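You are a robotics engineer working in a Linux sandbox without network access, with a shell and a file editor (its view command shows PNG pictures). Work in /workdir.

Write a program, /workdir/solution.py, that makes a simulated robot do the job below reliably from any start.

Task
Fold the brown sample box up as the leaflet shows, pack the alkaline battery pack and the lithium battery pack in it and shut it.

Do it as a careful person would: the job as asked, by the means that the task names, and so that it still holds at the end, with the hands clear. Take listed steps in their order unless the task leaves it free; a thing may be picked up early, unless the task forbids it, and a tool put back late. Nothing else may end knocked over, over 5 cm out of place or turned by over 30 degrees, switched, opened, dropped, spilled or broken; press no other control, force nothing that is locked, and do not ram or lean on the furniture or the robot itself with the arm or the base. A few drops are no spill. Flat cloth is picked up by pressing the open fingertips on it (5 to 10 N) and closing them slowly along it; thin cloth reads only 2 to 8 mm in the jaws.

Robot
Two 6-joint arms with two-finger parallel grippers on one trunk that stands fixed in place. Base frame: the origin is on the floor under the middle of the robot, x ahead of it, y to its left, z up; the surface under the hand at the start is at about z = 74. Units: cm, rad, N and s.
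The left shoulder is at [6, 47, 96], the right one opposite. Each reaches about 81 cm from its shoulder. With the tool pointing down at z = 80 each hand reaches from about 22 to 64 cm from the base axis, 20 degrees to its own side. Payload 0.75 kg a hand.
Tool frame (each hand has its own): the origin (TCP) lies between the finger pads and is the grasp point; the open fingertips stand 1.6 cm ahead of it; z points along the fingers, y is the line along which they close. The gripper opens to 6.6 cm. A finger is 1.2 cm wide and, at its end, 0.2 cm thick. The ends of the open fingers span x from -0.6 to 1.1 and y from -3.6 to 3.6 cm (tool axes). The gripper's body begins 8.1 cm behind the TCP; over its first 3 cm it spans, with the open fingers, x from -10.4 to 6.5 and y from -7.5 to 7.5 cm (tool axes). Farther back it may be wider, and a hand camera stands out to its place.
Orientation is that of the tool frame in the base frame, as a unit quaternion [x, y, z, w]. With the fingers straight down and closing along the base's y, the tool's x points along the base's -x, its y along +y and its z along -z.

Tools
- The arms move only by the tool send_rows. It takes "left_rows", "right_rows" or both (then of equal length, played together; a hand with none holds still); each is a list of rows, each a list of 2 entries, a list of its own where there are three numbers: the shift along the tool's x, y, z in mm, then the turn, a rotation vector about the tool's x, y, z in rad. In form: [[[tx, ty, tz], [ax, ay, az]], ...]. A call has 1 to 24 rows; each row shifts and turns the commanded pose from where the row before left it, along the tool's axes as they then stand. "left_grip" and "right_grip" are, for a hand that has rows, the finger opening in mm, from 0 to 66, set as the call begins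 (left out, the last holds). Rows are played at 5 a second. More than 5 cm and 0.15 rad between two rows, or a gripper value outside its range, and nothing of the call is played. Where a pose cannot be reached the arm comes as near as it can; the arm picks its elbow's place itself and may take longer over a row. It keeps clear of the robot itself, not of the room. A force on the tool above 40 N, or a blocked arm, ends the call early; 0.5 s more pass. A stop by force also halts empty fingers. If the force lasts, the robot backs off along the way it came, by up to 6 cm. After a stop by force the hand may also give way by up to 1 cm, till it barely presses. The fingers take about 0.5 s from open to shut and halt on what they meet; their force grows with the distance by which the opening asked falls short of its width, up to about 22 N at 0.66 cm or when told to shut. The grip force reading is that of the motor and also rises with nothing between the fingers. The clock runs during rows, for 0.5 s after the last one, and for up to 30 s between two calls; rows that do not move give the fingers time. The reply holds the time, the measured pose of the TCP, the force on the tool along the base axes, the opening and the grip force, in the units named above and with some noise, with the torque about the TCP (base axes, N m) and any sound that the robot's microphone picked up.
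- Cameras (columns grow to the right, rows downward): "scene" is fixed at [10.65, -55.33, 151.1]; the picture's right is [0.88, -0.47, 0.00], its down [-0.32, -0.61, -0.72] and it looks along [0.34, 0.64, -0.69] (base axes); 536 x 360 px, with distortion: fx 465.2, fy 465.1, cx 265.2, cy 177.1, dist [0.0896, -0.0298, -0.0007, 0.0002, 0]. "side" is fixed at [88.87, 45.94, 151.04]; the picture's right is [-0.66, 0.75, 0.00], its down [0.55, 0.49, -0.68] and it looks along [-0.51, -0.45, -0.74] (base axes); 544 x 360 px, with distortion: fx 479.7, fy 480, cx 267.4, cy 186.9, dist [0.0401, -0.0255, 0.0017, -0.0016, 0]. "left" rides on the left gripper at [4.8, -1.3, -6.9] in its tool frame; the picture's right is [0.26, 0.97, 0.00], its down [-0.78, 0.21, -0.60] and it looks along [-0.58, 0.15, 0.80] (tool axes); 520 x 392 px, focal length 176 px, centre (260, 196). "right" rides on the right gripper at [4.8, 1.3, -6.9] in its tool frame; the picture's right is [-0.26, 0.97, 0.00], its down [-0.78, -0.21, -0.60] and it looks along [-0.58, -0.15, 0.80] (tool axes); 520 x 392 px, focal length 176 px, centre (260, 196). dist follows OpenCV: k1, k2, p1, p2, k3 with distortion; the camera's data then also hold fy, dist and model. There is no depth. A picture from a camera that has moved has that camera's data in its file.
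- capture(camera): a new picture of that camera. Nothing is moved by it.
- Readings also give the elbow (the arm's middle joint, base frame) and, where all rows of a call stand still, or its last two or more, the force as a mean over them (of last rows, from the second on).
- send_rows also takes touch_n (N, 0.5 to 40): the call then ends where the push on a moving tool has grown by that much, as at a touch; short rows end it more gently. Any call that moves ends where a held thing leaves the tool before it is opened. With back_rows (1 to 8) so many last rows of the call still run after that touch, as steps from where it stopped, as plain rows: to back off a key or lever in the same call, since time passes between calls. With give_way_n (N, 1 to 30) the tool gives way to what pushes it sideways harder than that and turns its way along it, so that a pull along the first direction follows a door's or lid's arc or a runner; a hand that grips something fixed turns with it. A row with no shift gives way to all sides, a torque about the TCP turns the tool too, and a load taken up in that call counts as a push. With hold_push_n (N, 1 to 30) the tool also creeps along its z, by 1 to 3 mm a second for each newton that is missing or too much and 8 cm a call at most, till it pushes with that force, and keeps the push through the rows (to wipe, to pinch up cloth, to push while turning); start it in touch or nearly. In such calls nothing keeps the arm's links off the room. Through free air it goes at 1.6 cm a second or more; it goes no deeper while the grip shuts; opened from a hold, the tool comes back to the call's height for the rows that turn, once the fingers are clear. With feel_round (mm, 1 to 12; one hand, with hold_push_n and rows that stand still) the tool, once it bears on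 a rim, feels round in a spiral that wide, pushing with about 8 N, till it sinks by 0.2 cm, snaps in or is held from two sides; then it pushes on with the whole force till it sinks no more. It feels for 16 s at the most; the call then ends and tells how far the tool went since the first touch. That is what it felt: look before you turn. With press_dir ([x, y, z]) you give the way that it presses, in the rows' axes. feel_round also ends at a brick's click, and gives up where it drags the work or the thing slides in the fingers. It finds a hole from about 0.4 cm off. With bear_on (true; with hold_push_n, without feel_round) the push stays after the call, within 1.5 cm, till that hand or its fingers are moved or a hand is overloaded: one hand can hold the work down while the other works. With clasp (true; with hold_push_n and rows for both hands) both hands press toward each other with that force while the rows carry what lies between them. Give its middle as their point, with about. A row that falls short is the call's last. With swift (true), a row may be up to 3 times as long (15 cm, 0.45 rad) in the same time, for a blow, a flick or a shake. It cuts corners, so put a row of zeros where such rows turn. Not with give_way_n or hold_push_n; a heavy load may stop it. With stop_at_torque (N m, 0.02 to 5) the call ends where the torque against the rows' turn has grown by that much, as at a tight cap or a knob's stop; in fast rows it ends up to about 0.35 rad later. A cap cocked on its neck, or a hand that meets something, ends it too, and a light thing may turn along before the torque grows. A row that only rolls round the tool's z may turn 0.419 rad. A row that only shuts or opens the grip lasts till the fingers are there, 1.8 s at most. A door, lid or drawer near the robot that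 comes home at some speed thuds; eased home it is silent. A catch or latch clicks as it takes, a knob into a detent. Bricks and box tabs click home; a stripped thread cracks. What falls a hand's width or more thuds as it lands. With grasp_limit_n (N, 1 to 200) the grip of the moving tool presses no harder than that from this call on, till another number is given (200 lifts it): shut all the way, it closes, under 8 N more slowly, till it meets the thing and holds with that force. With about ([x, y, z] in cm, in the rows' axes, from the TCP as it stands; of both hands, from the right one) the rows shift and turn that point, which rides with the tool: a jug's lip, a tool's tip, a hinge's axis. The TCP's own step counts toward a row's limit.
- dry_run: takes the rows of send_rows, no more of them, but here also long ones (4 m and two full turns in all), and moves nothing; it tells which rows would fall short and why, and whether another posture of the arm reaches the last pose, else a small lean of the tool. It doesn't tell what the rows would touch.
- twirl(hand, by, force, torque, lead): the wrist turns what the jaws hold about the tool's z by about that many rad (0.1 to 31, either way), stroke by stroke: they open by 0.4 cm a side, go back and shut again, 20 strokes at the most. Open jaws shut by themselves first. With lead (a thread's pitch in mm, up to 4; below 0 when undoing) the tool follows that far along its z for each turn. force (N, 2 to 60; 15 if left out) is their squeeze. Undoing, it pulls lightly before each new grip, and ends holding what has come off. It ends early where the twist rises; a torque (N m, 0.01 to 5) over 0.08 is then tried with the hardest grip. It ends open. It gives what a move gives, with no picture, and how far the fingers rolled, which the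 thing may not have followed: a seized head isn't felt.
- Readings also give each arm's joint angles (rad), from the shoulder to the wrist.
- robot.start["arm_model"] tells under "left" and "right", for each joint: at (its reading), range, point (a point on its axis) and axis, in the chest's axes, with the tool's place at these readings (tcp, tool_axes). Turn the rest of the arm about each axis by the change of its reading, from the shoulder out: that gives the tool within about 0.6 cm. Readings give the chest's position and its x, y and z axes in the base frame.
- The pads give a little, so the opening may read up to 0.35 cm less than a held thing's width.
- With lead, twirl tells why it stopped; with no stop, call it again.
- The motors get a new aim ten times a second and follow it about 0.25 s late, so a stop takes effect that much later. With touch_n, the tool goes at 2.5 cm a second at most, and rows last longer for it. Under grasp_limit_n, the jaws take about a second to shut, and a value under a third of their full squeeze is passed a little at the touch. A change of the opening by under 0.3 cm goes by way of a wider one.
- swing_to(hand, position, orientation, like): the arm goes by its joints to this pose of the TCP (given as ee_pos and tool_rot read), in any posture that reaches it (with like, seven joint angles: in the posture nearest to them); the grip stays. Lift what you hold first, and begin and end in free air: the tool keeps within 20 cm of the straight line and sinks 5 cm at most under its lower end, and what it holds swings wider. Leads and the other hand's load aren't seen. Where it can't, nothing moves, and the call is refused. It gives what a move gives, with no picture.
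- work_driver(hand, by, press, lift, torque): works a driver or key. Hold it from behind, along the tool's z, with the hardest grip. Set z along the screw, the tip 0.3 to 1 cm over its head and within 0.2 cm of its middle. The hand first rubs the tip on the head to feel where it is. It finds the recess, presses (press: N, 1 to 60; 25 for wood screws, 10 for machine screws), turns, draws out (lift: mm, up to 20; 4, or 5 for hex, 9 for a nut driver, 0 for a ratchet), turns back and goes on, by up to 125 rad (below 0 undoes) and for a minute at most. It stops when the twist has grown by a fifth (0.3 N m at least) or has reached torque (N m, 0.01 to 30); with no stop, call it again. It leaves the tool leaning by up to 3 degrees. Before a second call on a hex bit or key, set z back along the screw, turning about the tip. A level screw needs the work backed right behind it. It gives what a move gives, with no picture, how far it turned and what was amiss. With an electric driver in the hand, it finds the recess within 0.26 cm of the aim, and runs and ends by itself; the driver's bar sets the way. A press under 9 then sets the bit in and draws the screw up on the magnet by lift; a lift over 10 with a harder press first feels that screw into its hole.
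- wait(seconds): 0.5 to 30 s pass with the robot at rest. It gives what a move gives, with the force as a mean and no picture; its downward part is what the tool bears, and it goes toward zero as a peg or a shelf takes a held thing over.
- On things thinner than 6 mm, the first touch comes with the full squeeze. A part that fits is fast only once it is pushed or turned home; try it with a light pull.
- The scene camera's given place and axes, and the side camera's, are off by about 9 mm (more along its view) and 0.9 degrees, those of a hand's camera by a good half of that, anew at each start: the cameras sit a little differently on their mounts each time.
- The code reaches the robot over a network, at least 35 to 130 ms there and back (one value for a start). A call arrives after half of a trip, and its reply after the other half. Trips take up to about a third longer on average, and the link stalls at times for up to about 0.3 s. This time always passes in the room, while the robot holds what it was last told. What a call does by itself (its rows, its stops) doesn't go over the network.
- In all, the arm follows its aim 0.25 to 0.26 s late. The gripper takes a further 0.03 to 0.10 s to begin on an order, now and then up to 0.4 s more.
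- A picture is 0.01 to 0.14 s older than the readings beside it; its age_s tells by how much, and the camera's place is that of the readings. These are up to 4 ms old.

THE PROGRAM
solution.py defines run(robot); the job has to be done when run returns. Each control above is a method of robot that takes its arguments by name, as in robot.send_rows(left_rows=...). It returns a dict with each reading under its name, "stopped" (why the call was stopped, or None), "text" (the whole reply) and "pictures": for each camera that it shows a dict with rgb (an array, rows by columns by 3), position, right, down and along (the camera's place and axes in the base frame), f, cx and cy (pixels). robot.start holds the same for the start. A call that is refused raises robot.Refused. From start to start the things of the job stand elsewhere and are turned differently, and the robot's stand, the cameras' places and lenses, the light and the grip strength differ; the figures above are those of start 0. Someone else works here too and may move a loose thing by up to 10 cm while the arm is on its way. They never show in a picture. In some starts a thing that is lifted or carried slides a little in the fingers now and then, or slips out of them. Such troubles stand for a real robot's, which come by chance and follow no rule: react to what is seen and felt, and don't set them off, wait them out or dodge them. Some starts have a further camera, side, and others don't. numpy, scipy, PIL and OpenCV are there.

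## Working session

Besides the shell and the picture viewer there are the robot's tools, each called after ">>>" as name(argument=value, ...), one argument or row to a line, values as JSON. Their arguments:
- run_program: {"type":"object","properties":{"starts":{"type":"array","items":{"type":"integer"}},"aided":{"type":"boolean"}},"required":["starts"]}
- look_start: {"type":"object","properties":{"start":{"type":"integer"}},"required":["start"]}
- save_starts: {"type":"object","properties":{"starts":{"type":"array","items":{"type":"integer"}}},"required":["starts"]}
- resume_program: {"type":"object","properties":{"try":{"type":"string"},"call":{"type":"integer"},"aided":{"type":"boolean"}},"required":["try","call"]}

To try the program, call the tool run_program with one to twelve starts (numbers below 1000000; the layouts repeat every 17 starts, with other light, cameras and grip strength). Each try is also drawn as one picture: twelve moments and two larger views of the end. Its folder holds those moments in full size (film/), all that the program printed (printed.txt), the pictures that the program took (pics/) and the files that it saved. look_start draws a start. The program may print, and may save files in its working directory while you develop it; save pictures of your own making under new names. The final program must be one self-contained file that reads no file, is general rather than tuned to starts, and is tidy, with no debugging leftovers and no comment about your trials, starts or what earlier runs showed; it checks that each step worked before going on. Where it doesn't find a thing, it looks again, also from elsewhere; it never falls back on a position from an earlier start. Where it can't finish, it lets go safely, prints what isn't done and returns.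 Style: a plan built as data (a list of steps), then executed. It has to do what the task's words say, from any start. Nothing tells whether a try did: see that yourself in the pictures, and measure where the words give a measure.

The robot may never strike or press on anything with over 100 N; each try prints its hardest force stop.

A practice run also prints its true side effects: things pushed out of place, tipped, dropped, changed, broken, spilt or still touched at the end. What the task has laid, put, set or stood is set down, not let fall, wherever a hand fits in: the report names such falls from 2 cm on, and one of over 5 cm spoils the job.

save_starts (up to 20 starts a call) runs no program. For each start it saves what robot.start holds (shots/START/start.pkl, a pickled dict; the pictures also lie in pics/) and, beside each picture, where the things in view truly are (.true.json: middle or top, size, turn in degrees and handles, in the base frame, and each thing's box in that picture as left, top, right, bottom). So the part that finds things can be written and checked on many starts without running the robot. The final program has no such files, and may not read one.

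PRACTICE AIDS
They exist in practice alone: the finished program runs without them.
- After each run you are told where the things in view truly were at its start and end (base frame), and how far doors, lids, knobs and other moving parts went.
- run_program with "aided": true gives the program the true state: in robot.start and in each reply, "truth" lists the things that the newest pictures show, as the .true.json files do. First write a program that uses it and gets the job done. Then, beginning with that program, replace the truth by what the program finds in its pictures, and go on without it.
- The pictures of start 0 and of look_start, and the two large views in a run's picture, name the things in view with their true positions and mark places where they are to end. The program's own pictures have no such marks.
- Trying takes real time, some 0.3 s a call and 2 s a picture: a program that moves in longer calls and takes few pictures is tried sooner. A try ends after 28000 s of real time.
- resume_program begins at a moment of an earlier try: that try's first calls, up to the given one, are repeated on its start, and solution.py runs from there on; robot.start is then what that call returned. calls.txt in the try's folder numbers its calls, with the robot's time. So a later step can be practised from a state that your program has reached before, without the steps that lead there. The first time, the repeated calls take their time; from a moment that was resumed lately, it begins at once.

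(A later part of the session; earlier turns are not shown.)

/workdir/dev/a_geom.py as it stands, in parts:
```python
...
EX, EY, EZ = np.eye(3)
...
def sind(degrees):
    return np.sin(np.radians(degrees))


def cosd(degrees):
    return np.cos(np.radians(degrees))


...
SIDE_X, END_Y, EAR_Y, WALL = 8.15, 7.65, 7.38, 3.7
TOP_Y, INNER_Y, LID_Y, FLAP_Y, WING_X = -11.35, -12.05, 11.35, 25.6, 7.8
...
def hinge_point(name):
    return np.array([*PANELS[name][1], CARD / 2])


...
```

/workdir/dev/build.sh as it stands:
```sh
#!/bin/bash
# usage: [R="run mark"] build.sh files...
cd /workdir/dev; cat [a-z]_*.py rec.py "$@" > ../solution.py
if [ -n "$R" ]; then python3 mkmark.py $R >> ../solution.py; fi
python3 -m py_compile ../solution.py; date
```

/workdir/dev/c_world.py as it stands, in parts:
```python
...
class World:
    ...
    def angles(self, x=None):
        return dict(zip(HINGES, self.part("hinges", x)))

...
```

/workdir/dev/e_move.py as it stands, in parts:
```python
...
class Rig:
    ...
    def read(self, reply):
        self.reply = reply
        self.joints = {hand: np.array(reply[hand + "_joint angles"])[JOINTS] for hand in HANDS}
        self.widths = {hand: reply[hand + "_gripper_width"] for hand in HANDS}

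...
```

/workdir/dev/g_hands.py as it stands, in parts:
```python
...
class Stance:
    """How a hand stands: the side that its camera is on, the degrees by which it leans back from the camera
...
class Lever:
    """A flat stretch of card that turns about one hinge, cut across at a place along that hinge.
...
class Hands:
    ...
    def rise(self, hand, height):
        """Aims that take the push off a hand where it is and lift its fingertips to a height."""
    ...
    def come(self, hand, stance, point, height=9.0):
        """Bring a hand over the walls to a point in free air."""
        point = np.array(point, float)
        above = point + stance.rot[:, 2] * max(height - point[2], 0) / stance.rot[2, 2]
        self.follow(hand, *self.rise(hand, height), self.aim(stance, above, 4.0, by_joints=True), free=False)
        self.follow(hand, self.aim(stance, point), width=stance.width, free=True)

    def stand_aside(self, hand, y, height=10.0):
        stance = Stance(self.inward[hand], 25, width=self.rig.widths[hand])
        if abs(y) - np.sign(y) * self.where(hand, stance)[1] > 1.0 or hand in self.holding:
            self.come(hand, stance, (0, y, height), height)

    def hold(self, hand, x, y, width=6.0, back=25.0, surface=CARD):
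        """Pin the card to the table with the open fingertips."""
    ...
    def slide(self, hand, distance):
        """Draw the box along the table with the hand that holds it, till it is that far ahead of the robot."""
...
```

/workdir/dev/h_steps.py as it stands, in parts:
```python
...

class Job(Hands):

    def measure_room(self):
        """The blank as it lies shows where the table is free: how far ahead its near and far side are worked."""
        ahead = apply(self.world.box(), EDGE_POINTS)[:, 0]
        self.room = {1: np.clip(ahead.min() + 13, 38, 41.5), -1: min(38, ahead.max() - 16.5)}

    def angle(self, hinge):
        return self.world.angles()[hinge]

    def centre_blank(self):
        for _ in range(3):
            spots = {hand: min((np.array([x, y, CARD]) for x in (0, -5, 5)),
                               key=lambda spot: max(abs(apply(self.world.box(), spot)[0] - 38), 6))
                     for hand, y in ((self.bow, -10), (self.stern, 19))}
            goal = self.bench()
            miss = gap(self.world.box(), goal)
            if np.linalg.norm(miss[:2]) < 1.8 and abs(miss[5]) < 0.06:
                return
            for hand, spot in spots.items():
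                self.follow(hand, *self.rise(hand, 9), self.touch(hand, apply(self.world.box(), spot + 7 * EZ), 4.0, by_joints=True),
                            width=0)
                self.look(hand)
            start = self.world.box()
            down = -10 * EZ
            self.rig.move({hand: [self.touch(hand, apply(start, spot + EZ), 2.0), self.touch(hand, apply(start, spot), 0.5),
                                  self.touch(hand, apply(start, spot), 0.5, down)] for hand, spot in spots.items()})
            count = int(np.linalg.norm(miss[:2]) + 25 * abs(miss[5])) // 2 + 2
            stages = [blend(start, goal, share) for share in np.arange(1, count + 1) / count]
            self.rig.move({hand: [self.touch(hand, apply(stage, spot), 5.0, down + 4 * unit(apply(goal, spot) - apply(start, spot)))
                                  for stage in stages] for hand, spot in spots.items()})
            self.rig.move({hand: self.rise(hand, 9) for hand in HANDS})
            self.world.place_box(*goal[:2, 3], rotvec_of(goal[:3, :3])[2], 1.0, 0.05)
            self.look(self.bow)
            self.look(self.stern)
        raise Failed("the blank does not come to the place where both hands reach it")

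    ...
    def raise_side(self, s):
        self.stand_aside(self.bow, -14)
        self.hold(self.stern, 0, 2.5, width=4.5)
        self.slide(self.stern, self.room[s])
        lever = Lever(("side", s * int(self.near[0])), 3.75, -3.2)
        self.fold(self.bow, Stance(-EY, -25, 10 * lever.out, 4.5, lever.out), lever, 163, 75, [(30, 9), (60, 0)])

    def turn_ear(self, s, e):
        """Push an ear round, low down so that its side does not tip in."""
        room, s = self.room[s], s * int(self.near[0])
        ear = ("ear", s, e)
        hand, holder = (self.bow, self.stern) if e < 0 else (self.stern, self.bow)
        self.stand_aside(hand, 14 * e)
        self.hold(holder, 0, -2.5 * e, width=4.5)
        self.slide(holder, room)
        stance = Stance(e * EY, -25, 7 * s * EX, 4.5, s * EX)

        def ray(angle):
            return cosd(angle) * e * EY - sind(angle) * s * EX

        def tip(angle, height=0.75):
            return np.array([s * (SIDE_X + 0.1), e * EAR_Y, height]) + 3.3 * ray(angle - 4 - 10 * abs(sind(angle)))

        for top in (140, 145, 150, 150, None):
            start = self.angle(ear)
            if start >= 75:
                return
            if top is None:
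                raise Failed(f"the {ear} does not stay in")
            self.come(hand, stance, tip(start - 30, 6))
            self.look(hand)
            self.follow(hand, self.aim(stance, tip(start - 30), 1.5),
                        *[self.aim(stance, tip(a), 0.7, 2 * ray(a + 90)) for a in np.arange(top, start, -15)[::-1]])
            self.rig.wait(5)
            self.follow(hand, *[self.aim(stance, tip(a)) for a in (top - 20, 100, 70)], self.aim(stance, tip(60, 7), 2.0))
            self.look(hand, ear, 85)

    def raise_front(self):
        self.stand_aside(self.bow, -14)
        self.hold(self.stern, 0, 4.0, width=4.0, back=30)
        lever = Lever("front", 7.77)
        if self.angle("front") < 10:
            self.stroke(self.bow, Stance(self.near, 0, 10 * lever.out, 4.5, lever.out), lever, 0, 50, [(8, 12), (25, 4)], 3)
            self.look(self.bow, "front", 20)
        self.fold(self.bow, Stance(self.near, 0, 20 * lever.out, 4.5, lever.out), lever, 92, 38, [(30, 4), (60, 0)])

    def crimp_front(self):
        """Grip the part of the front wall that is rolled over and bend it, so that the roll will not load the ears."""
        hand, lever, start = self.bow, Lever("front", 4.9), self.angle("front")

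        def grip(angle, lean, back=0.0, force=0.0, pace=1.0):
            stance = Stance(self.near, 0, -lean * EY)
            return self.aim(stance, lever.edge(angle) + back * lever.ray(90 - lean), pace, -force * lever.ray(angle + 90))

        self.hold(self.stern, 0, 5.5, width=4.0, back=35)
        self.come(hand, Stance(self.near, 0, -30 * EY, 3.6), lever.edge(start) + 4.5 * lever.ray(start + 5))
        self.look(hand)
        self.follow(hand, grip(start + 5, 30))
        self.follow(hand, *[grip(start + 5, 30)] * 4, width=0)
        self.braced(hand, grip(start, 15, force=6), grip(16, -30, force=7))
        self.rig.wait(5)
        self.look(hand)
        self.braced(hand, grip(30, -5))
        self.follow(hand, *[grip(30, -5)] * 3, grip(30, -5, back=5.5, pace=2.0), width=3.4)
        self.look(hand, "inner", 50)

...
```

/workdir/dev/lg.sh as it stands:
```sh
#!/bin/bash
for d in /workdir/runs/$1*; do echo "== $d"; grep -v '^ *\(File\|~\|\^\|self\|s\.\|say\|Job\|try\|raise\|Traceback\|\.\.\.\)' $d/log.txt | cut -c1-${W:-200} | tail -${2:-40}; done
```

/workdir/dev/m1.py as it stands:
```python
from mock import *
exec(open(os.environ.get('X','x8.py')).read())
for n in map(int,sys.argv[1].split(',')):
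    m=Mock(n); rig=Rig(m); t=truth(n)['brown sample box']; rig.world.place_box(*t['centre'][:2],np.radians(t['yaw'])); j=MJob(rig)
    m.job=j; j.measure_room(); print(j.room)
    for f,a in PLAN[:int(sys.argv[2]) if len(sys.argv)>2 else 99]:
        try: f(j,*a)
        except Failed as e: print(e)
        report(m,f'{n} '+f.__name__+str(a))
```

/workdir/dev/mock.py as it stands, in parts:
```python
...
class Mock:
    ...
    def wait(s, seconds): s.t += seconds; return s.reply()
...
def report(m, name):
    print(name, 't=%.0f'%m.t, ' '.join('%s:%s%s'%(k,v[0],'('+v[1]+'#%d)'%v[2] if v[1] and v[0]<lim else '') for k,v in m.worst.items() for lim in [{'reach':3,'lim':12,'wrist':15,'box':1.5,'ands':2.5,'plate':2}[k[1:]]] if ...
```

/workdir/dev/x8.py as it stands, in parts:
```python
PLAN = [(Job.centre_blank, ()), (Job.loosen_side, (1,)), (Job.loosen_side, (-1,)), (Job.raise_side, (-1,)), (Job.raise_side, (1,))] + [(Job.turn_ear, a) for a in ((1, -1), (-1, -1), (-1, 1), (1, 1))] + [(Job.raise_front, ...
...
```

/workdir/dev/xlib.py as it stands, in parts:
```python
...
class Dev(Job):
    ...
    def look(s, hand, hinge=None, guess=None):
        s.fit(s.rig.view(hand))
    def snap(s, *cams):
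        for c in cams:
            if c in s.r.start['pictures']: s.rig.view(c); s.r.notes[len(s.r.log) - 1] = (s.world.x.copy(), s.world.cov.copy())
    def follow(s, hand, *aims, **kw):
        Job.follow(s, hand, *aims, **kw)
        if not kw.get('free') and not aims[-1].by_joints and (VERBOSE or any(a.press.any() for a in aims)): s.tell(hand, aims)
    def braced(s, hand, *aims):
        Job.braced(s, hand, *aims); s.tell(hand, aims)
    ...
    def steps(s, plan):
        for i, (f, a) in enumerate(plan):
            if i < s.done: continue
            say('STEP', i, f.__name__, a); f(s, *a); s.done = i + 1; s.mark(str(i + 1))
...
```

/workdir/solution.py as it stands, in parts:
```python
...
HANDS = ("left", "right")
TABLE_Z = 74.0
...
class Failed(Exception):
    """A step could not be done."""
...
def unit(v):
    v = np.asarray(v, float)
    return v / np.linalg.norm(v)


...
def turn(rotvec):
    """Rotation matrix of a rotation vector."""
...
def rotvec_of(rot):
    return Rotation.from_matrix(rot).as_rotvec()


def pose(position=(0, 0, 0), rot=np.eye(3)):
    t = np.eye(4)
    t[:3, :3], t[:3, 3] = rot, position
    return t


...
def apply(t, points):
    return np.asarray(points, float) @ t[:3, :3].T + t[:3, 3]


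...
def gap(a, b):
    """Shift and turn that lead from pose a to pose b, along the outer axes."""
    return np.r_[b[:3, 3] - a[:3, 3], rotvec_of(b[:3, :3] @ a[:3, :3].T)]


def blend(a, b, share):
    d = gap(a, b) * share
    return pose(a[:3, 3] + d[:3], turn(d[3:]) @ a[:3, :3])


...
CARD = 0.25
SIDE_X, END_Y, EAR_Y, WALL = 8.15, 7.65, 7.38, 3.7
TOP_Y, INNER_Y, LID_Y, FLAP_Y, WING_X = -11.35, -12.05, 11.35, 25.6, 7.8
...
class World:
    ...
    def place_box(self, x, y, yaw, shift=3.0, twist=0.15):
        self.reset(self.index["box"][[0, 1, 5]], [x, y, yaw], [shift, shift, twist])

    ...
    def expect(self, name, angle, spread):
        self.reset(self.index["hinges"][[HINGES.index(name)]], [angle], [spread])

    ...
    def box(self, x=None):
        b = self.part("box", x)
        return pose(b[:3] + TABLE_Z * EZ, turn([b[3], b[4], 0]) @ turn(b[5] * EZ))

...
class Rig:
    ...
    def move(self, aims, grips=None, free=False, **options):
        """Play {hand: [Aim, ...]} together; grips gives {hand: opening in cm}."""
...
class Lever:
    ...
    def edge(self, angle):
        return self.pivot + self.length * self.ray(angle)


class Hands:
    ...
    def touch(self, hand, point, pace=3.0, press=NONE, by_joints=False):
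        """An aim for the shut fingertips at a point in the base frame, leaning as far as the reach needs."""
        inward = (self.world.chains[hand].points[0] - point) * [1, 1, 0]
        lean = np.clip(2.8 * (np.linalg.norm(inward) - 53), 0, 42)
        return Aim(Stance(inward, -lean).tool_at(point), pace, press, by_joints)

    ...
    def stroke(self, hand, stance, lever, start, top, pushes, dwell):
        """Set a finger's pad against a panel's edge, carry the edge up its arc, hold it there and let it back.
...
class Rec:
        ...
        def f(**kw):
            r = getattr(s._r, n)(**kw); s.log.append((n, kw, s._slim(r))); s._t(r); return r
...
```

```bash
cd /workdir; W=150 dev/lg.sh 028 200 | grep -v '^   look' | grep -v 'STEP' | awk '/MARK 5/{f=1} /MARK 11/{f=0} (!f || /MARK/)'
```

```text
== /workdir/runs/028_start6
  r -0.0 2.5 0.6 e -0.1 0.1 -0.1 F -2 -5 19 #53 t111 37.1 1.6 -177 | ls=16 rs=22
  l -10.4 -3.2 0.7 e -0.0 0.1 0.1 F 7 -6 7 #57 t120 37.1 1.6 -177 | ls=16 rs=22
  l -9.5 -3.2 0.7 e 0.6 -0.1 0.2 F -22 9 -2 #58 t121 36.9 1.3 -176 | ls=17 rs=22
  l -3.2 -3.2 1.7 e -0.5 -0.1 0.8 F -4 -3 15 #60 t128 36.6 1.3 -175 | lbe=-5 lfe=-5 ls=137 rs=22
  l -9.7 -3.2 7.8 e 0.1 -0.1 -0.6 F -0 -0 -6 #62 t137 36.6 1.4 -175 | lfe=-2 ls=82 rs=22
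MARK 4 #63 t137 36.6 1.4 -175 | lfe=-2 ls=82 rs=22
  r -4.3 2.8 0.6 e 0.0 0.1 -0.1 F -4 -7 19 #67 t147 40.6 1.5 -175 | lfe=-2 ls=82 rs=22
  l 10.3 -3.2 1.0 e 0.2 0.1 0.0 F 3 -5 4 #72 t160 40.6 1.4 -175 | lfe=-2 ls=82 rs=22
  l 9.4 -3.2 1.0 e -0.0 0.1 0.2 F 15 -7 7 #73 t161 40.3 0.7 -176 | lfe=-2 ls=82 rs=25
  l 3.2 -3.2 1.7 e 0.4 0.1 0.8 F 16 -20 25 #75 t168 40.8 0.9 -178 | lfe=-2 ls=82 rbe=-22 rfe=-22 rs=145
  l 9.7 -3.2 7.8 e 0.0 -0.1 -0.5 F 0 -1 -7 #77 t176 40.9 0.9 -178 | lfe=-2 ls=82 rbe=-39 rfe=-39 rs=92
MARK 5 #78 t176 40.9 0.9 -178 | lfe=-2 ls=82 rbe=-39 rfe=-39 rs=92
MARK 6 #89 t209 40.8 1.0 -178 | ls=82 rbe=-38 rfe=93 rs=81
MARK 7 #102 t241 37.5 0.6 -177 | lfe=88 ls=72 rbe=-38 rfe=93 rs=81
MARK 8 #118 t279 37.4 0.2 -177 | lbe=85 lfe=88 ls=70 rbe=-38 rfe=93 rs=81
MARK 9 #130 t311 40.1 0.1 -178 | lbe=85 lfe=88 ls=70 rbe=91 rfe=92 rs=81
MARK 10 #155 t362 39.7 -0.4 -178 | fw=44 lbe=85 lfe=88 ls=70 rbe=91 rfe=92 rs=81
MARK 11 #155 t362 39.7 -0.4 -178 | fw=44 lbe=85 lfe=88 ls=70 rbe=91 rfe=92 rs=81
  r -0.0 5.5 0.7 e -0.2 -0.1 -0.2 F -3 -5 17 #159 t370 39.7 -0.4 -178 | fw=44 lbe=85 lfe=88 ls=70 rbe=91 rfe=92 rs=81
  l 0.0 -10.9 3.8 e 0.0 -0.1 -0.1 F 6 -6 4 #163 t374 39.7 -0.4 -178 | fw=44 lbe=85 lfe=88 ls=70 rbe=91 rfe=92 rs=81
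  l 0.0 -10.9 3.8 e -0.0 0.2 -0.0 F 2 -4 3 #164 t375 39.7 -0.4 -178 | fw=47 iw=6 lbe=85 lfe=88 ls=70 rbe=91 rfe=92 rs=81 wt=6
  l 0.0 -12.4 1.5 e 0.5 0.7 -0.5 F 6 -5 6 #165 t378 39.4 -0.6 -178 | fw=4 iw=105 lbe=85 lfe=88 ls=70 rbe=91 rfe=92 rs=81 wt=9
  l -0.0 -11.9 2.6 e 0.4 0.4 -0.2 F -8 15 -3 #168 t386 39.3 -0.5 -178 | fw=22 iw=71 lbe=85 lfe=88 ls=70 rbe=91 rfe=92 rs=81 wt=3
  l 0.0 -11.4 8.1 e 0.1 -0.2 -0.1 F -1 -1 -5 #169 t388 39.3 -0.5 -178 | fw=22 iw=62 lbe=85 lfe=88 ls=70 rbe=91 rfe=92 rs=81
MARK 12 #170 t388 39.3 -0.5 -178 | fw=22 iw=62 lbe=85 lfe=88 ls=70 rbe=91 rfe=92 rs=81
  l -0.0 -7.5 4.3 e 0.1 -0.3 -0.1 F 5 -9 9 #174 t396 39.2 -0.6 -178 | fw=74 iw=96 lbe=85 lfe=103 ls=71 rbe=91 rfe=92 rs=81 wt=7
  l -0.0 -7.6 3.3 e -0.0 0.4 0.6 F 5 -4 16 #175 t398 39.2 -0.6 -178 | fw=83 iw=95 lbe=85 lfe=116 ls=74 rbe=91 rfe=92 rs=81 wt=7
  l -0.0 -7.5 2.5 e 0.0 0.8 1.2 F 7 -1 20 #176 t399 39.2 -0.6 -178 | fw=90 iw=94 lbe=85 lfe=128 ls=79 rbe=91 rfe=92 rs=81 wt=7
  l -0.0 -7.2 2.1 e -0.0 0.8 1.8 F 10 -11 24 #177 t401 39.2 -0.6 -178 | fw=94 iw=93 lbe=85 lfe=137 ls=84 rbe=91 rfe=119 rs=81 wt=8
  l -0.0 -7.4 1.8 e -0.2 0.9 2.3 F 12 -15 26 #179 t404 39.2 -0.6 -178 | fw=94 iw=97 lbe=85 lfe=135 ls=84 rbe=91 rfe=120 rs=81 wt=4
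  l -0.0 -7.3 1.4 e -0.1 0.9 2.7 F 15 -21 29 #180 t406 39.2 -0.6 -178 | fw=94 iw=98 lbe=85 lfe=135 ls=84 rbe=91 rfe=120 rs=81 wt=3
<run_path>.Failed: a move was stopped: stopped in row 8 (left hand): the force on the tool passed its limit at 44 N (the readings are from after the s
```

```bash
cd /workdir/dev; python3 - <<'E'
s=open('h_steps.py').read()
s=s.replace("lever, 163, 75, [(30, 9), (60, 0)])","lever, 146, 75, [(30, 9), (60, 0)])")
i=s.index('    def raise_front(self):')
s=s[:i]+'''    def square_side(self, s):
        """Turning the ears leaves a side leaning out; push it upright again."""
        lever = Lever(("side", s * int(self.near[0])), 3.75, -3.2)
        self.stand_aside(self.bow, -14)
        self.hold(self.stern, 0, 2.5, width=4.5)
        self.slide(self.stern, self.room[-1])
        stance = Stance(-EY, -25, 10 * lever.out, 4.5, lever.out)
        self.come(self.bow, stance, lever.pivot + 2.5 * lever.out + 5.5 * EZ)
        self.look(self.bow)
        self.follow(self.bow, *[self.aim(stance, lever.pivot + out * lever.out + up * EZ, pace, -push * lever.out) for out, up, pace, push in
                                ((2.2, 2.7, 2.0, 0), (0.1, 2.7, 0.6, 2), (0.1, 2.7, 0.6, 2), (1.6, 2.7, 0.8, 0), (1.6, 6.5, 2.0, 0))])
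        self.look(self.bow, lever.hinge, 82)

'''+s[i:]
i=s.index('    def crimp_front(self):')
s=s[:i]+'''    def roll_angles(self):
        return np.array([self.angle(hinge) for hinge in ROLL])

    def crimp(self, hinge, reach, goal):
        """Grip the inner wall and bend a crease of the roll at the fingertips, so that rolling will not load the ears."""
        hand, start = self.bow, self.roll_angles()

        def grip(angles, back=0.0, force=0.0, pace=1.0):
            slope = max(sum(angles), 60)
            return self.aim(Stance(self.near, 0, (slope - 90) * EY), on_roll(angles, reach + back), pace,
                            -force * rolled(angles[0] + 90))

        self.hold(self.stern, 0, 5.5, width=4.0, back=35)
        self.come(hand, Stance(self.near, 0, (max(sum(start), 60) - 90) * EY, 3.6), on_roll(start, 5.5))
        self.look(hand)
        self.follow(hand, grip(start))
        self.follow(hand, *[grip(start)] * 4, width=0)
        self.braced(hand, grip(0.7 * start + 0.3 * np.array(goal), force=5), grip(goal, force=5))
        self.rig.wait(5)
        rest = np.array([max(goal[0], 22), *np.maximum(0.63 * (np.array(goal[1:]) - 10), 0)])
        self.braced(hand, grip(rest))
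        self.follow(hand, *[grip(rest)] * 3, grip(rest, 5.5 - reach, pace=2.0), width=3.4)
        self.look(hand, hinge, rest[ROLL.index(hinge)])

    def lock_front(self):
        """One finger rolls the inner wall over while the other backs the front wall; then they squeeze its tabs home."""
        hand, width, start = self.bow, 2.6, self.roll_angles()
        rolling = Stance(self.near, 0, -22 * EY, width, EY)

        def spot(angles, clear=0.0):
            return on_roll(angles, 2.2) - (0.2 + clear) * rolled(sum(angles) + 90)

        def upon(angles, force):
            return self.aim(rolling, spot(angles), 0.6, force * rolled(sum(angles) + 90))

        def astride(lean, y, z, force):
            return self.aim(Stance(self.near, 0, -lean * EY), (0, y, z), 0.4, -force * EZ)

        self.come(hand, rolling, spot(start, 1.8) + 3 * EZ, 11)
        self.look(hand)
        self.braced(hand, self.aim(rolling, spot(start, 1.6)),
                    *[upon(start + share * ((78, 54, 42) - start), 7 * share) for share in np.linspace(0, 1, 6)])
        self.braced(hand, astride(22, -7.0, 3.2, 11))
        self.braced(hand, astride(15, -7.05, 2.4, 12))
        self.braced(hand, astride(8, -7.05, 1.9, 11))
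        self.look(hand)
        for opening, aim in ((1.7, astride(3, -7.3, 1.7, 6)), (0, astride(-3, -7.3, 1.4, 4))):
            self.follow(hand, *[aim] * 3, width=opening)
        self.follow(hand, *[astride(-3, -7.3, 0.9, 8)] * 3)
        self.look(hand)
        self.follow(hand, *[astride(-3, -7.3, 1.4, 0)] * 3, width=3)
        self.follow(hand, *self.rise(hand, 9))
        self.look(hand)
'''
s=s.replace('''class Job(Hands):
''','''ROLL = ("front", "top", "inner")


def rolled(angle):
    """The way that a panel of the front wall's roll points when it has turned by this angle in all."""
    return sind(angle) * EZ - cosd(angle) * EY


def on_roll(angles, along):
    """The point on the inner wall's middle line that lies so far beyond its crease."""
    front, top, inner = np.cumsum(angles)
    return hinge_point("front") + WALL * rolled(front) + (TOP_Y - INNER_Y) * rolled(top) + along * rolled(inner)


class Job(Hands):
''')
open('h_steps.py','w').write(s)
open('x8.py','w').write('''PLAN = [(Job.centre_blank, ()), (Job.loosen_side, (1,)), (Job.loosen_side, (-1,)), (Job.raise_side, (-1,)), (Job.raise_side, (1,))] + [(Job.turn_ear, a) for a in ((1, -1), (1, 1), (-1, 1), (-1, -1))] + [(Job.square_side, (1,)), (Job.square_side, (-1,)), (Job.raise_front, ()), (Job.crimp, ("top", -0.5, (35, 68, 7))), (Job.crimp, ("inner", 0.6, (6, 60, 54))), (Job.lock_front, ())]
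def run2(s):
    s.steps(PLAN); s.snap('scene', 'side')
''')
E
python3 m1.py 6 | grep -E 'square|ear|crimp|lock|Err'; R="028 9" ./build.sh xlib.py x8.py
```

```text
6 turn_ear(1, -1) t=196 hands:4.1 lbox:1.2(f3-('ear', 1, -1)#67)
6 turn_ear(1, 1) t=231 hands:4.1 rbox:1.2(f3-('ear', 1, 1)#79)
6 turn_ear(-1, 1) t=262 hands:2.5 lbox:1.0(f3-('side', 1)#85) rbox:1.2(f3-('ear', -1, 1)#90)
6 turn_ear(-1, -1) t=298 hands:2.5 lbox:1.2(f3-('ear', -1, -1)#103)
6 square_side(1,) t=320 lwrist:14.9 hands:5.4
6 square_side(-1,) t=340 hands:4.4
6 raise_front() t=389 hands:4.4 rbox:0.9(f3-('ear', 1, 1)#124)
6 crimp('top', -0.5, (35, 68, 7)) t=413 hands:4.6 lbox:0.7(f3-inner#148) rbox:0.9(f3-('ear', -1, 1)#139)
6 crimp('inner', 0.6, (6, 60, 54)) t=430 hands:4.1 lbox:-0.6(f3-inner#154) rbox:1.1(f3-('ear', -1, 1)#150)
6 lock_front() t=449 hands:4.3 lbox:-1.0(f3-inner#166) rbox:1.1(f3-('ear', -1, 1)#158)
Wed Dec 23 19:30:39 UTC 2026resume at call 130
```

>>> resume_program(
  try="028_start6",
  call=130,
  aided=true,
)

```text
start 6: the program ran to its end; ended at 474 s after 78 calls; force stops 1, the hardest at 40 N; side effects: sample box is still touched; sample box inner is still touched; picture: runs/029_start6/film.png
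truly, at the start (base frame, cm): brown sample box middle [43.4, -2.2, 74.1], turned -176.0 degrees; alkaline battery pack middle [34.4, 30.0, 74.9], turned 106.0 degrees; brown sample box inside top [43.4, -2.4, 74.3], turned -176.0 degrees; lithium battery pack middle [49.7, 22.7, 74.9], turned 64.0 degrees; brown sample box right side middle [33.4, -2.9, 74.1], turned to 0.0 degrees (shut 90.0, open 0.0); brown sample box right front ear middle [32.7, 6.6, 74.1], turned to 0.0 degrees (shut 90.0, open 0.0); brown sample box right back ear middle [34.1, -12.3, 74.1], turned to 0.0 degrees (shut 90.0, open 0.0); brown sample box front wall middle [42.7, 7.3, 74.1], turned to -0.0 degrees (shut 90.0, open 0.0); brown sample box back wall middle [44.1, -11.7, 74.1], turned to -0.0 degrees (shut 90.0, open 0.0); brown sample box wall top middle [42.6, 9.5, 74.1], turned to 0.0 degrees (shut 90.0, open 0.0); brown sample box inner wall middle [42.4, 11.6, 74.1], turned to 0.0 degrees (shut 90.0, open 0.0); brown sample box left side middle [53.4, -1.5, 74.1], turned to 0.0 degrees (shut 90.0, open 0.0); brown sample box right lid wing middle [35.7, -21.6, 74.1], turned to 0.0 degrees (shut 90.0, open 0.0); yellow t-shirt middle [61.5, 42.0, 75.1], its own corners (two of the hem, then the upper outer ends) [[73.5, 44.4, 75.3], [73.3, 37.8, 74.9], [64.7, 35.0, 74.9], [64.8, 49.2, 75.1]], the middle of its top edge [74.0, 42.2, 74.8], 27% lying open; brown sample box lid middle [44.8, -20.7, 74.1], turned to -0.0 degrees (shut 90.0, open 0.0); brown sample box left front ear middle [52.7, 8.1, 74.1], turned to 0.0 degrees (shut 90.0, open 0.0)
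truly, at the end (base frame, cm): brown sample box middle [37.1, -0.7, 74.1], turned -178.0 degrees; alkaline battery pack middle [34.4, 30.0, 74.9], turned 106.0 degrees; brown sample box inside top [37.1, -0.8, 74.3], turned -178.0 degrees; lithium battery pack middle [49.7, 22.7, 74.9], turned 64.0 degrees; brown sample box wall top middle [36.8, 7.2, 77.8], turned to 96.3 degrees (shut 90.0, open 0.0); brown sample box inner wall middle [36.9, 5.1, 77.6], turned to 8.8 degrees (shut 90.0, open 0.0); brown sample box front wall middle [36.8, 7.3, 76.0], turned to 81.0 degrees (shut 90.0, open 0.0); brown sample box back wall middle [37.4, -10.2, 74.1], turned to 0.2 degrees (shut 90.0, open 0.0); brown sample box left back ear middle [43.3, -8.0, 75.9], turned to 85.0 degrees (shut 90.0, open 0.0); brown sample box right back ear middle [31.4, -8.2, 75.9], turned to 90.5 degrees (shut 90.0, open 0.0); brown sample box left front ear middle [42.9, 6.0, 75.9], turned to 112.8 degrees (shut 90.0, open 0.0); brown sample box right front ear middle [31.1, 6.4, 75.9], turned to 92.3 degrees (shut 90.0, open 0.0); brown sample box left side middle [45.2, -0.4, 76.0], turned to 92.5 degrees (shut 90.0, open 0.0); brown sample box right side middle [29.0, -0.9, 76.0], turned to 92.2 degrees (shut 90.0, open 0.0); brown sample box lid middle [37.7, -19.2, 74.2], turned to -0.2 degrees (shut 90.0, open 0.0); brown sample box left lid wing middle [46.8, -19.1, 74.2], turned to 1.0 degrees (shut 90.0, open 0.0)
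truly, parts that move: brown sample box right side turns from 90 (shut) to 0 (open) degrees: 0 at the start, 0 to 158.9 on the way, 92.2 at the end; brown sample box right front ear turns from 90 (shut) to 0 (open) degrees: 0 at the start, -73.3 to 158.8 on the way, 92.3 at the end; brown sample box right back ear turns from 90 (shut) to 0 (open) degrees: 0 at the start, -73.2 to 155.5 on the way, 90.5 at the end; brown sample box front wall turns from 90 (shut) to 0 (open) degrees: -0 at the start, -0 to 88.9 on the way, 81 at the end; brown sample box back wall turns from 90 (shut) to 0 (open) degrees: -0 at the start, -0 to 0.4 on the way, 0.2 at the end; brown sample box wall top turns from 90 (shut) to 0 (open) degrees: 0 at the start, 0 to 102.2 on the way, 96.3 at the end; brown sample box inner wall turns from 90 (shut) to 0 (open) degrees: 0 at the start, 0 to 13.5 on the way, 8.8 at the end; brown sample box left side turns from 90 (shut) to 0 (open) degrees: 0 at the start, 0 to 141.5 on the way, 92.5 at the end
on the tool passed its limit at 40 N (the readings are from after the stop); the commanded pose is now the measured one
```

```bash
cd /workdir; W=150 dev/lg.sh 029 200 | grep -v '^   look' | grep -v 'STEP' | awk '/MARK 11/{print; f=1} /MARK 12/{f=0} (!f)'
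```

```text
== /workdir/runs/029_start6
  r 0.0 2.5 0.6 e -0.1 -0.0 -0.0 F 2 1 21 #137 t326 40.2 0.3 -178 | lbe=85 lfe=88 ls=70 rbe=91 rfe=92 rs=81
  r 2.4 2.4 0.5 e 0.2 0.3 -0.0 F -9 -7 10 #138 t329 37.7 0.0 -177 | lbe=85 lfe=88 ls=70 rbe=91 rfe=92 rs=81
  l 7.5 -3.2 7.3 e 0.3 -0.2 -0.5 F 0 -0 -6 #143 t343 37.7 -0.1 -177 | lbe=85 lfe=88 ls=70 rbe=91 rfe=92 rs=92
MARK 10 #144 t343 37.7 -0.1 -177 | lbe=85 lfe=88 ls=70 rbe=91 rfe=92 rs=92
  l -7.5 -3.2 7.3 e 0.0 -0.1 -0.5 F -0 0 -5 #151 t364 37.6 -0.1 -177 | lbe=85 lfe=88 ls=82 rbe=91 rfe=92 rs=92
MARK 11 #152 t364 37.6 -0.1 -177 | lbe=85 lfe=88 ls=82 rbe=91 rfe=92 rs=92
MARK 12 #177 t416 37.4 -0.6 -178 | fw=45 lbe=85 lfe=88 ls=82 rbe=91 rfe=92 rs=92
  r -0.0 5.5 0.7 e -0.3 -0.0 -0.2 F -6 -5 18 #181 t423 37.5 -0.6 -178 | fw=45 lbe=85 lfe=88 ls=82 rbe=91 rfe=92 rs=92
  l -0.0 -10.4 2.9 e -0.0 -0.0 -0.0 F 6 -7 5 #185 t428 37.5 -0.6 -178 | fw=45 lbe=85 lfe=88 ls=82 rbe=91 rfe=92 rs=92
  l -0.0 -10.4 2.9 e -0.0 0.2 -0.0 F 7 -5 5 #186 t429 37.5 -0.6 -178 | fw=45 iw=4 lbe=85 lfe=88 ls=82 rbe=91 rfe=92 rs=92 wt=11
  l -0.0 -10.7 2.5 e 0.0 -0.0 -0.2 F 6 -6 6 #187 t432 37.4 -0.6 -178 | fw=31 iw=4 lbe=85 lfe=88 ls=82 rbe=91 rfe=92 rs=92 wt=74
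  l -0.0 -10.7 2.4 e -0.0 -0.0 -0.2 F -8 9 -5 #189 t439 37.3 -0.6 -178 | fw=31 lbe=85 lfe=88 ls=82 rbe=90 rfe=92 rs=92 wt=40
  l -0.0 -12.6 8.1 e 0.1 0.0 -0.2 F -8 8 -5 #190 t442 37.3 -0.6 -178 | fw=39 lbe=85 lfe=88 ls=82 rbe=90 rfe=92 rs=92 wt=40
MARK 13 #191 t442 37.3 -0.6 -178 | fw=39 lbe=85 lfe=88 ls=82 rbe=90 rfe=92 rs=92 wt=40
  l 0.0 -10.8 3.7 e -0.1 -0.1 -0.1 F 6 -7 4 #195 t447 37.3 -0.6 -178 | fw=39 lbe=85 lfe=88 ls=82 rbe=90 rfe=92 rs=92 wt=40
  l 0.0 -10.8 3.7 e -0.0 0.0 -0.0 F 4 -5 0 #196 t449 37.3 -0.6 -178 | fw=37 iw=2 lbe=85 lfe=88 ls=82 rbe=90 rfe=92 rs=92 wt=40
  l 0.0 -11.3 1.7 e 0.1 0.5 -0.1 F 6 -9 6 #197 t451 37.1 -0.6 -178 | fw=3 iw=14 lbe=85 lfe=88 ls=82 rbe=90 rfe=92 rs=92 wt=101
  l 0.0 -11.6 2.7 e 0.2 0.3 -0.2 F -7 12 -2 #199 t459 37.1 -0.6 -178 | fw=17 iw=3 lbe=85 lfe=88 ls=82 rbe=90 rfe=92 rs=92 wt=61
  l 0.0 -12.3 7.5 e 0.2 0.0 -0.2 F -0 1 -6 #200 t462 37.1 -0.6 -178 | fw=18 lbe=85 lfe=88 ls=82 rbe=90 rfe=92 rs=92 wt=59
MARK 14 #201 t462 37.1 -0.6 -178 | fw=18 lbe=85 lfe=88 ls=82 rbe=90 rfe=92 rs=92 wt=59
  l 0.0 -7.0 4.2 e -0.0 -0.4 -0.4 F 7 -9 7 #205 t470 37.1 -0.6 -178 | fw=77 iw=5 lbe=85 lfe=106 ls=85 rbe=90 rfe=92 rs=92 wt=92
  l 0.0 -7.0 3.2 e 0.0 -0.1 0.2 F 1 -4 18 #206 t471 37.1 -0.6 -178 | fw=79 iw=8 lbe=85 lfe=111 ls=92 rbe=90 rfe=92 rs=92 wt=97
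  l -0.0 -7.0 2.4 e 0.0 0.0 1.1 F 12 -17 26 #207 t472 37.1 -0.6 -178 | fw=80 iw=9 lbe=85 lfe=113 ls=93 rbe=90 rfe=92 rs=92 wt=96
<run_path>.Failed: a move was stopped: stopped in row 4 (left hand): the force on the tool passed its limit at 40 N (the readings are from after the s
```

```bash
cd /workdir/dev; python3 - <<'E'
s=open('h_steps.py').read()
a=s.index('    def centre_blank(self):'); b=s.index('    def turn_ear(self')
s=s[:a]+'''    def bring(self, station):
        """Draw the box with both hands till it lies across the robot with this place along it straight ahead."""
        goal = pose((self.room[-1], station * self.near[0], TABLE_Z), turn(np.pi * EZ * (self.bow == "left")))
        for _ in range(4):
            spots = {hand: min((np.array([x, y, CARD]) for x in (0, -5, 5)),
                               key=lambda spot: max(abs(apply(self.world.box(), spot)[0] - 38), 6))
                     for hand, y in ((self.bow, -10 if self.angle("front") < 10 else -1), (self.stern, 19))}
            miss = gap(self.world.box(), goal)
            if np.linalg.norm(miss[:2]) < 1.8 and abs(miss[5]) < 0.06:
                return
            for hand in sorted(HANDS, key=lambda hand: hand not in self.holding):
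                self.follow(hand, *self.rise(hand, 9),
                            self.touch(hand, apply(self.world.box(), spots[hand] + 8 * EZ), 4.0, by_joints=True), width=0)
                self.look(hand)
            start = self.world.box()
            down = -10 * EZ
            self.rig.move({hand: [self.touch(hand, apply(start, spot + EZ), 2.0), self.touch(hand, apply(start, spot), 0.5),
                                  self.touch(hand, apply(start, spot), 0.5, down)] for hand, spot in spots.items()})
            count = int(np.linalg.norm(miss[:2]) + 25 * abs(miss[5])) // 2 + 2
            stages = [blend(start, goal, share) for share in np.arange(1, count + 1) / count]
            self.rig.move({hand: [self.touch(hand, apply(stage, spot), 5.0, down + 4 * unit(apply(goal, spot) - apply(start, spot)))
                                  for stage in stages] for hand, spot in spots.items()})
            self.rig.move({hand: self.rise(hand, 9) for hand in HANDS})
            self.world.place_box(*goal[:2, 3], rotvec_of(goal[:3, :3])[2], 1.0, 0.05)
            self.look(self.bow)
            self.look(self.stern)
        raise Failed("the box does not come to the place where both hands reach it")

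    def loosen(self, part, s):
        """Pin a side or a wing and tilt the rest up from it: with that leverage friction is enough."""
        hinge, station, width = (part, s * int(self.near[0])), STATION[part], WIDTH[part]
        crease = abs(hinge_point(hinge)[0])
        lever = Lever(hinge, -2 * crease - width, station)
        for push in (10, 13, 8, 13, None):
            if self.angle(hinge) >= 12:
                return
            if push is None:
                raise Failed(f"the {hinge} does not come off the table")
            self.stand_aside(self.bow, station - 14)
            self.hold(self.stern, (crease + 0.95) * hinge[1], station, width=0)
            self.stroke(self.bow, Stance(-EY, -28, 7 * lever.out, 5.0, lever.out), lever, 0, 48, [(0, push)], 3)
            self.follow(self.stern, *self.rise(self.stern, 9))
            self.look(self.stern, hinge, 20)

    def fold(self, hand, stance, lever, top, enough, pushes):
        """Overfold a panel so that its crease takes a set, and let it spring back."""
        for extra in (0, 5, 10, 10, None):
            start = self.angle(lever.hinge)
            if start >= enough:
                return
            if extra is None:
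                raise Failed(f"the {lever.hinge} does not stay up")
            self.stroke(hand, stance, lever, start, top + extra, pushes, 5)
            self.look(hand, lever.hinge, 0.62 * (top + extra - 10))

    def stand_up(self, part, s, top, enough):
        """Fold a side or a wing up while the other hand pins the card beside it."""
        hand, holder = (self.bow, self.stern) if part == "side" else (self.stern, self.bow)
        way, station = self.inward[hand], STATION[part]
        self.stand_aside(hand, station - 14 * way[1])
        self.hold(holder, 0, station + 2.5 * way[1], width=4.5)
        self.slide(holder, self.room[s])
        lever = Lever((part, s * int(self.near[0])), WIDTH[part], station - 3.2 * way[1])
        self.fold(hand, Stance(-way, -25, 10 * lever.out, 4.5, lever.out), lever, top, enough, [(30, 9), (60, 0)])

'''+s[b:]
s=s.replace('''ROLL = ("front", "top", "inner")
''','''ROLL = ("front", "top", "inner")
STATION, WIDTH = {"side": 0.0, "wing": 17.5}, {"side": 3.75, "wing": 2.9}
''')
s=s.replace('''    def crimp(self, hinge, reach, goal):''','''    def crimp(self, hinge, reach, goal, force):''')
s=s.replace('''                            -force * rolled(angles[0] + 90))''','''                            -force * rolled(sum(angles[:ROLL.index(hinge)]) + 90))''')
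s=s.replace('''self.braced(hand, grip(0.7 * start + 0.3 * np.array(goal), force=5), grip(goal, force=5))''','''self.braced(hand, grip(0.7 * start + 0.3 * np.array(goal), force=0.7 * force), grip(goal, force=force))''')
s=s.replace("((78, 54, 42) - start), 7 * share)","((80, 46, 50) - start), 6 * share)")
s+='''
    def raise_back(self):
        self.stand_aside(self.stern, 30)
        self.hold(self.bow, 0, 1.0, width=4.5, back=15)
        lever = Lever("back", 20.85)
        self.fold(self.stern, Stance(self.near, 0, 10 * lever.out, 4.5, lever.out), lever, 62, 22, [(8, 7), (25, 3)])

    def crimp_flap(self):
        hand, lever, start = self.stern, Lever("back", FLAP_Y - END_Y), self.angle("back") + self.angle("lid")

        def grip(angle, slope, along=0.5, force=0.0, pace=1.5):
            return self.aim(Stance(self.near, 0, (90 - slope) * EY), lever.edge(angle) + along * lever.ray(slope), pace,
                            -force * lever.ray(angle + 90))

        self.hold(self.bow, 0, 1.0, width=4.5, back=15)
        self.come(hand, Stance(self.near, 0, 45 * EY, 4.5), lever.edge(start) + 4.5 * lever.ray(start), 14)
        self.look(hand)
        self.follow(hand, grip(start, 45))
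        self.follow(hand, *[grip(start, 45)] * 4, width=0)
        self.braced(hand, grip(start, 65, force=1.5), grip(18, 135, force=1.5))
        self.rig.wait(5)
        self.braced(hand, grip(25, 92))
        self.follow(hand, *[grip(25, 92)] * 3, grip(25, 92, 5.0), width=4)
        self.look(hand, "flap", 66)
'''
open('h_steps.py','w').write(s)
open('x8.py','w').write('''PLAN = [(Job.bring, (2,)), (Job.loosen, ("side", 1)), (Job.loosen, ("side", -1)), (Job.stand_up, ("side", -1, 146, 75)), (Job.stand_up, ("side", 1, 146, 75))]
PLAN += [(Job.turn_ear, a) for a in ((1, -1), (1, 1), (-1, 1), (-1, -1))] + [(Job.square_side, (1,)), (Job.square_side, (-1,)), (Job.raise_front, ())]
PLAN += [(Job.crimp, ("top", -0.5, (35, 56, 7), 5)), (Job.crimp, ("inner", 0.7, (2, 45, 73), 13)), (Job.lock_front, ())]
PLAN += [(Job.bring, (17.5,)), (Job.loosen, ("wing", 1)), (Job.loosen, ("wing", -1)), (Job.stand_up, ("wing", -1, 165, 88)), (Job.stand_up, ("wing", 1, 165, 88))]
PLAN += [(Job.bring, (2,)), (Job.raise_back, ()), (Job.crimp_flap, ())]
def run2(s):
    s.steps(PLAN[:STOP]); s.snap('scene', 'side')
''')
s=open('m1.py').read()
s=s.replace("        report(m,","        if f.__name__=='lock_front':\n            for h in ROLL+(('side',1),('side',-1)): rig.world.expect(h,90,1)\n        report(m,")
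open('m1.py','w').write(s)
s=open('build.sh').read()
s=s.replace('python3 -m py_compile','echo "STOP = ${STOP:-99}" >> ../solution.py\npython3 -m py_compile')
open('build.sh','w').write(s)
E
python3 m1.py 6 | tail -11; STOP=15 R="029 12" ./build.sh xlib.py x8.py
```

```text
6 crimp('top', -0.5, (35, 56, 7), 5) t=412 hands:6.8 lbox:0.7(f3-inner#148) rbox:0.9(f3-('ear', -1, 1)#139)
6 crimp('inner', 0.7, (2, 45, 73), 13) t=430 hands:4.3 lbox:-0.6(f3-inner#154) rbox:1.1(f3-('ear', -1, 1)#150)
6 lock_front() t=449 hands:4.3 lbox:-1.0(f3-inner#166) rbox:1.1(f3-('ear', -1, 1)#158)
6 bring(17.5,) t=468 hands:2.3(br2-br2#173) lbox:0.7(f3-top#173)
6 loosen('wing', 1) t=505 llim:8.3([ 40.  62.  51.  30.  57. -62.]#183) hands:4.2
6 loosen('wing', -1) t=528 hands:-2.5(f2-cam#192)
6 stand_up('wing', -1, 165, 88) t=566 rlim:9.8([ 38.  60.  53.  29.  62. -63.]#207) hands:1.6(cam-br2#210)
6 stand_up('wing', 1, 165, 88) t=606 hands:3.6
6 bring(2,) t=623 hands:2.5
6 raise_back() t=658 hands:3.6
6 crimp_flap() t=678 hands:4.9 rbox:-0.1(f3-lid#249)
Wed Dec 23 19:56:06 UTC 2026resume at call 177
```

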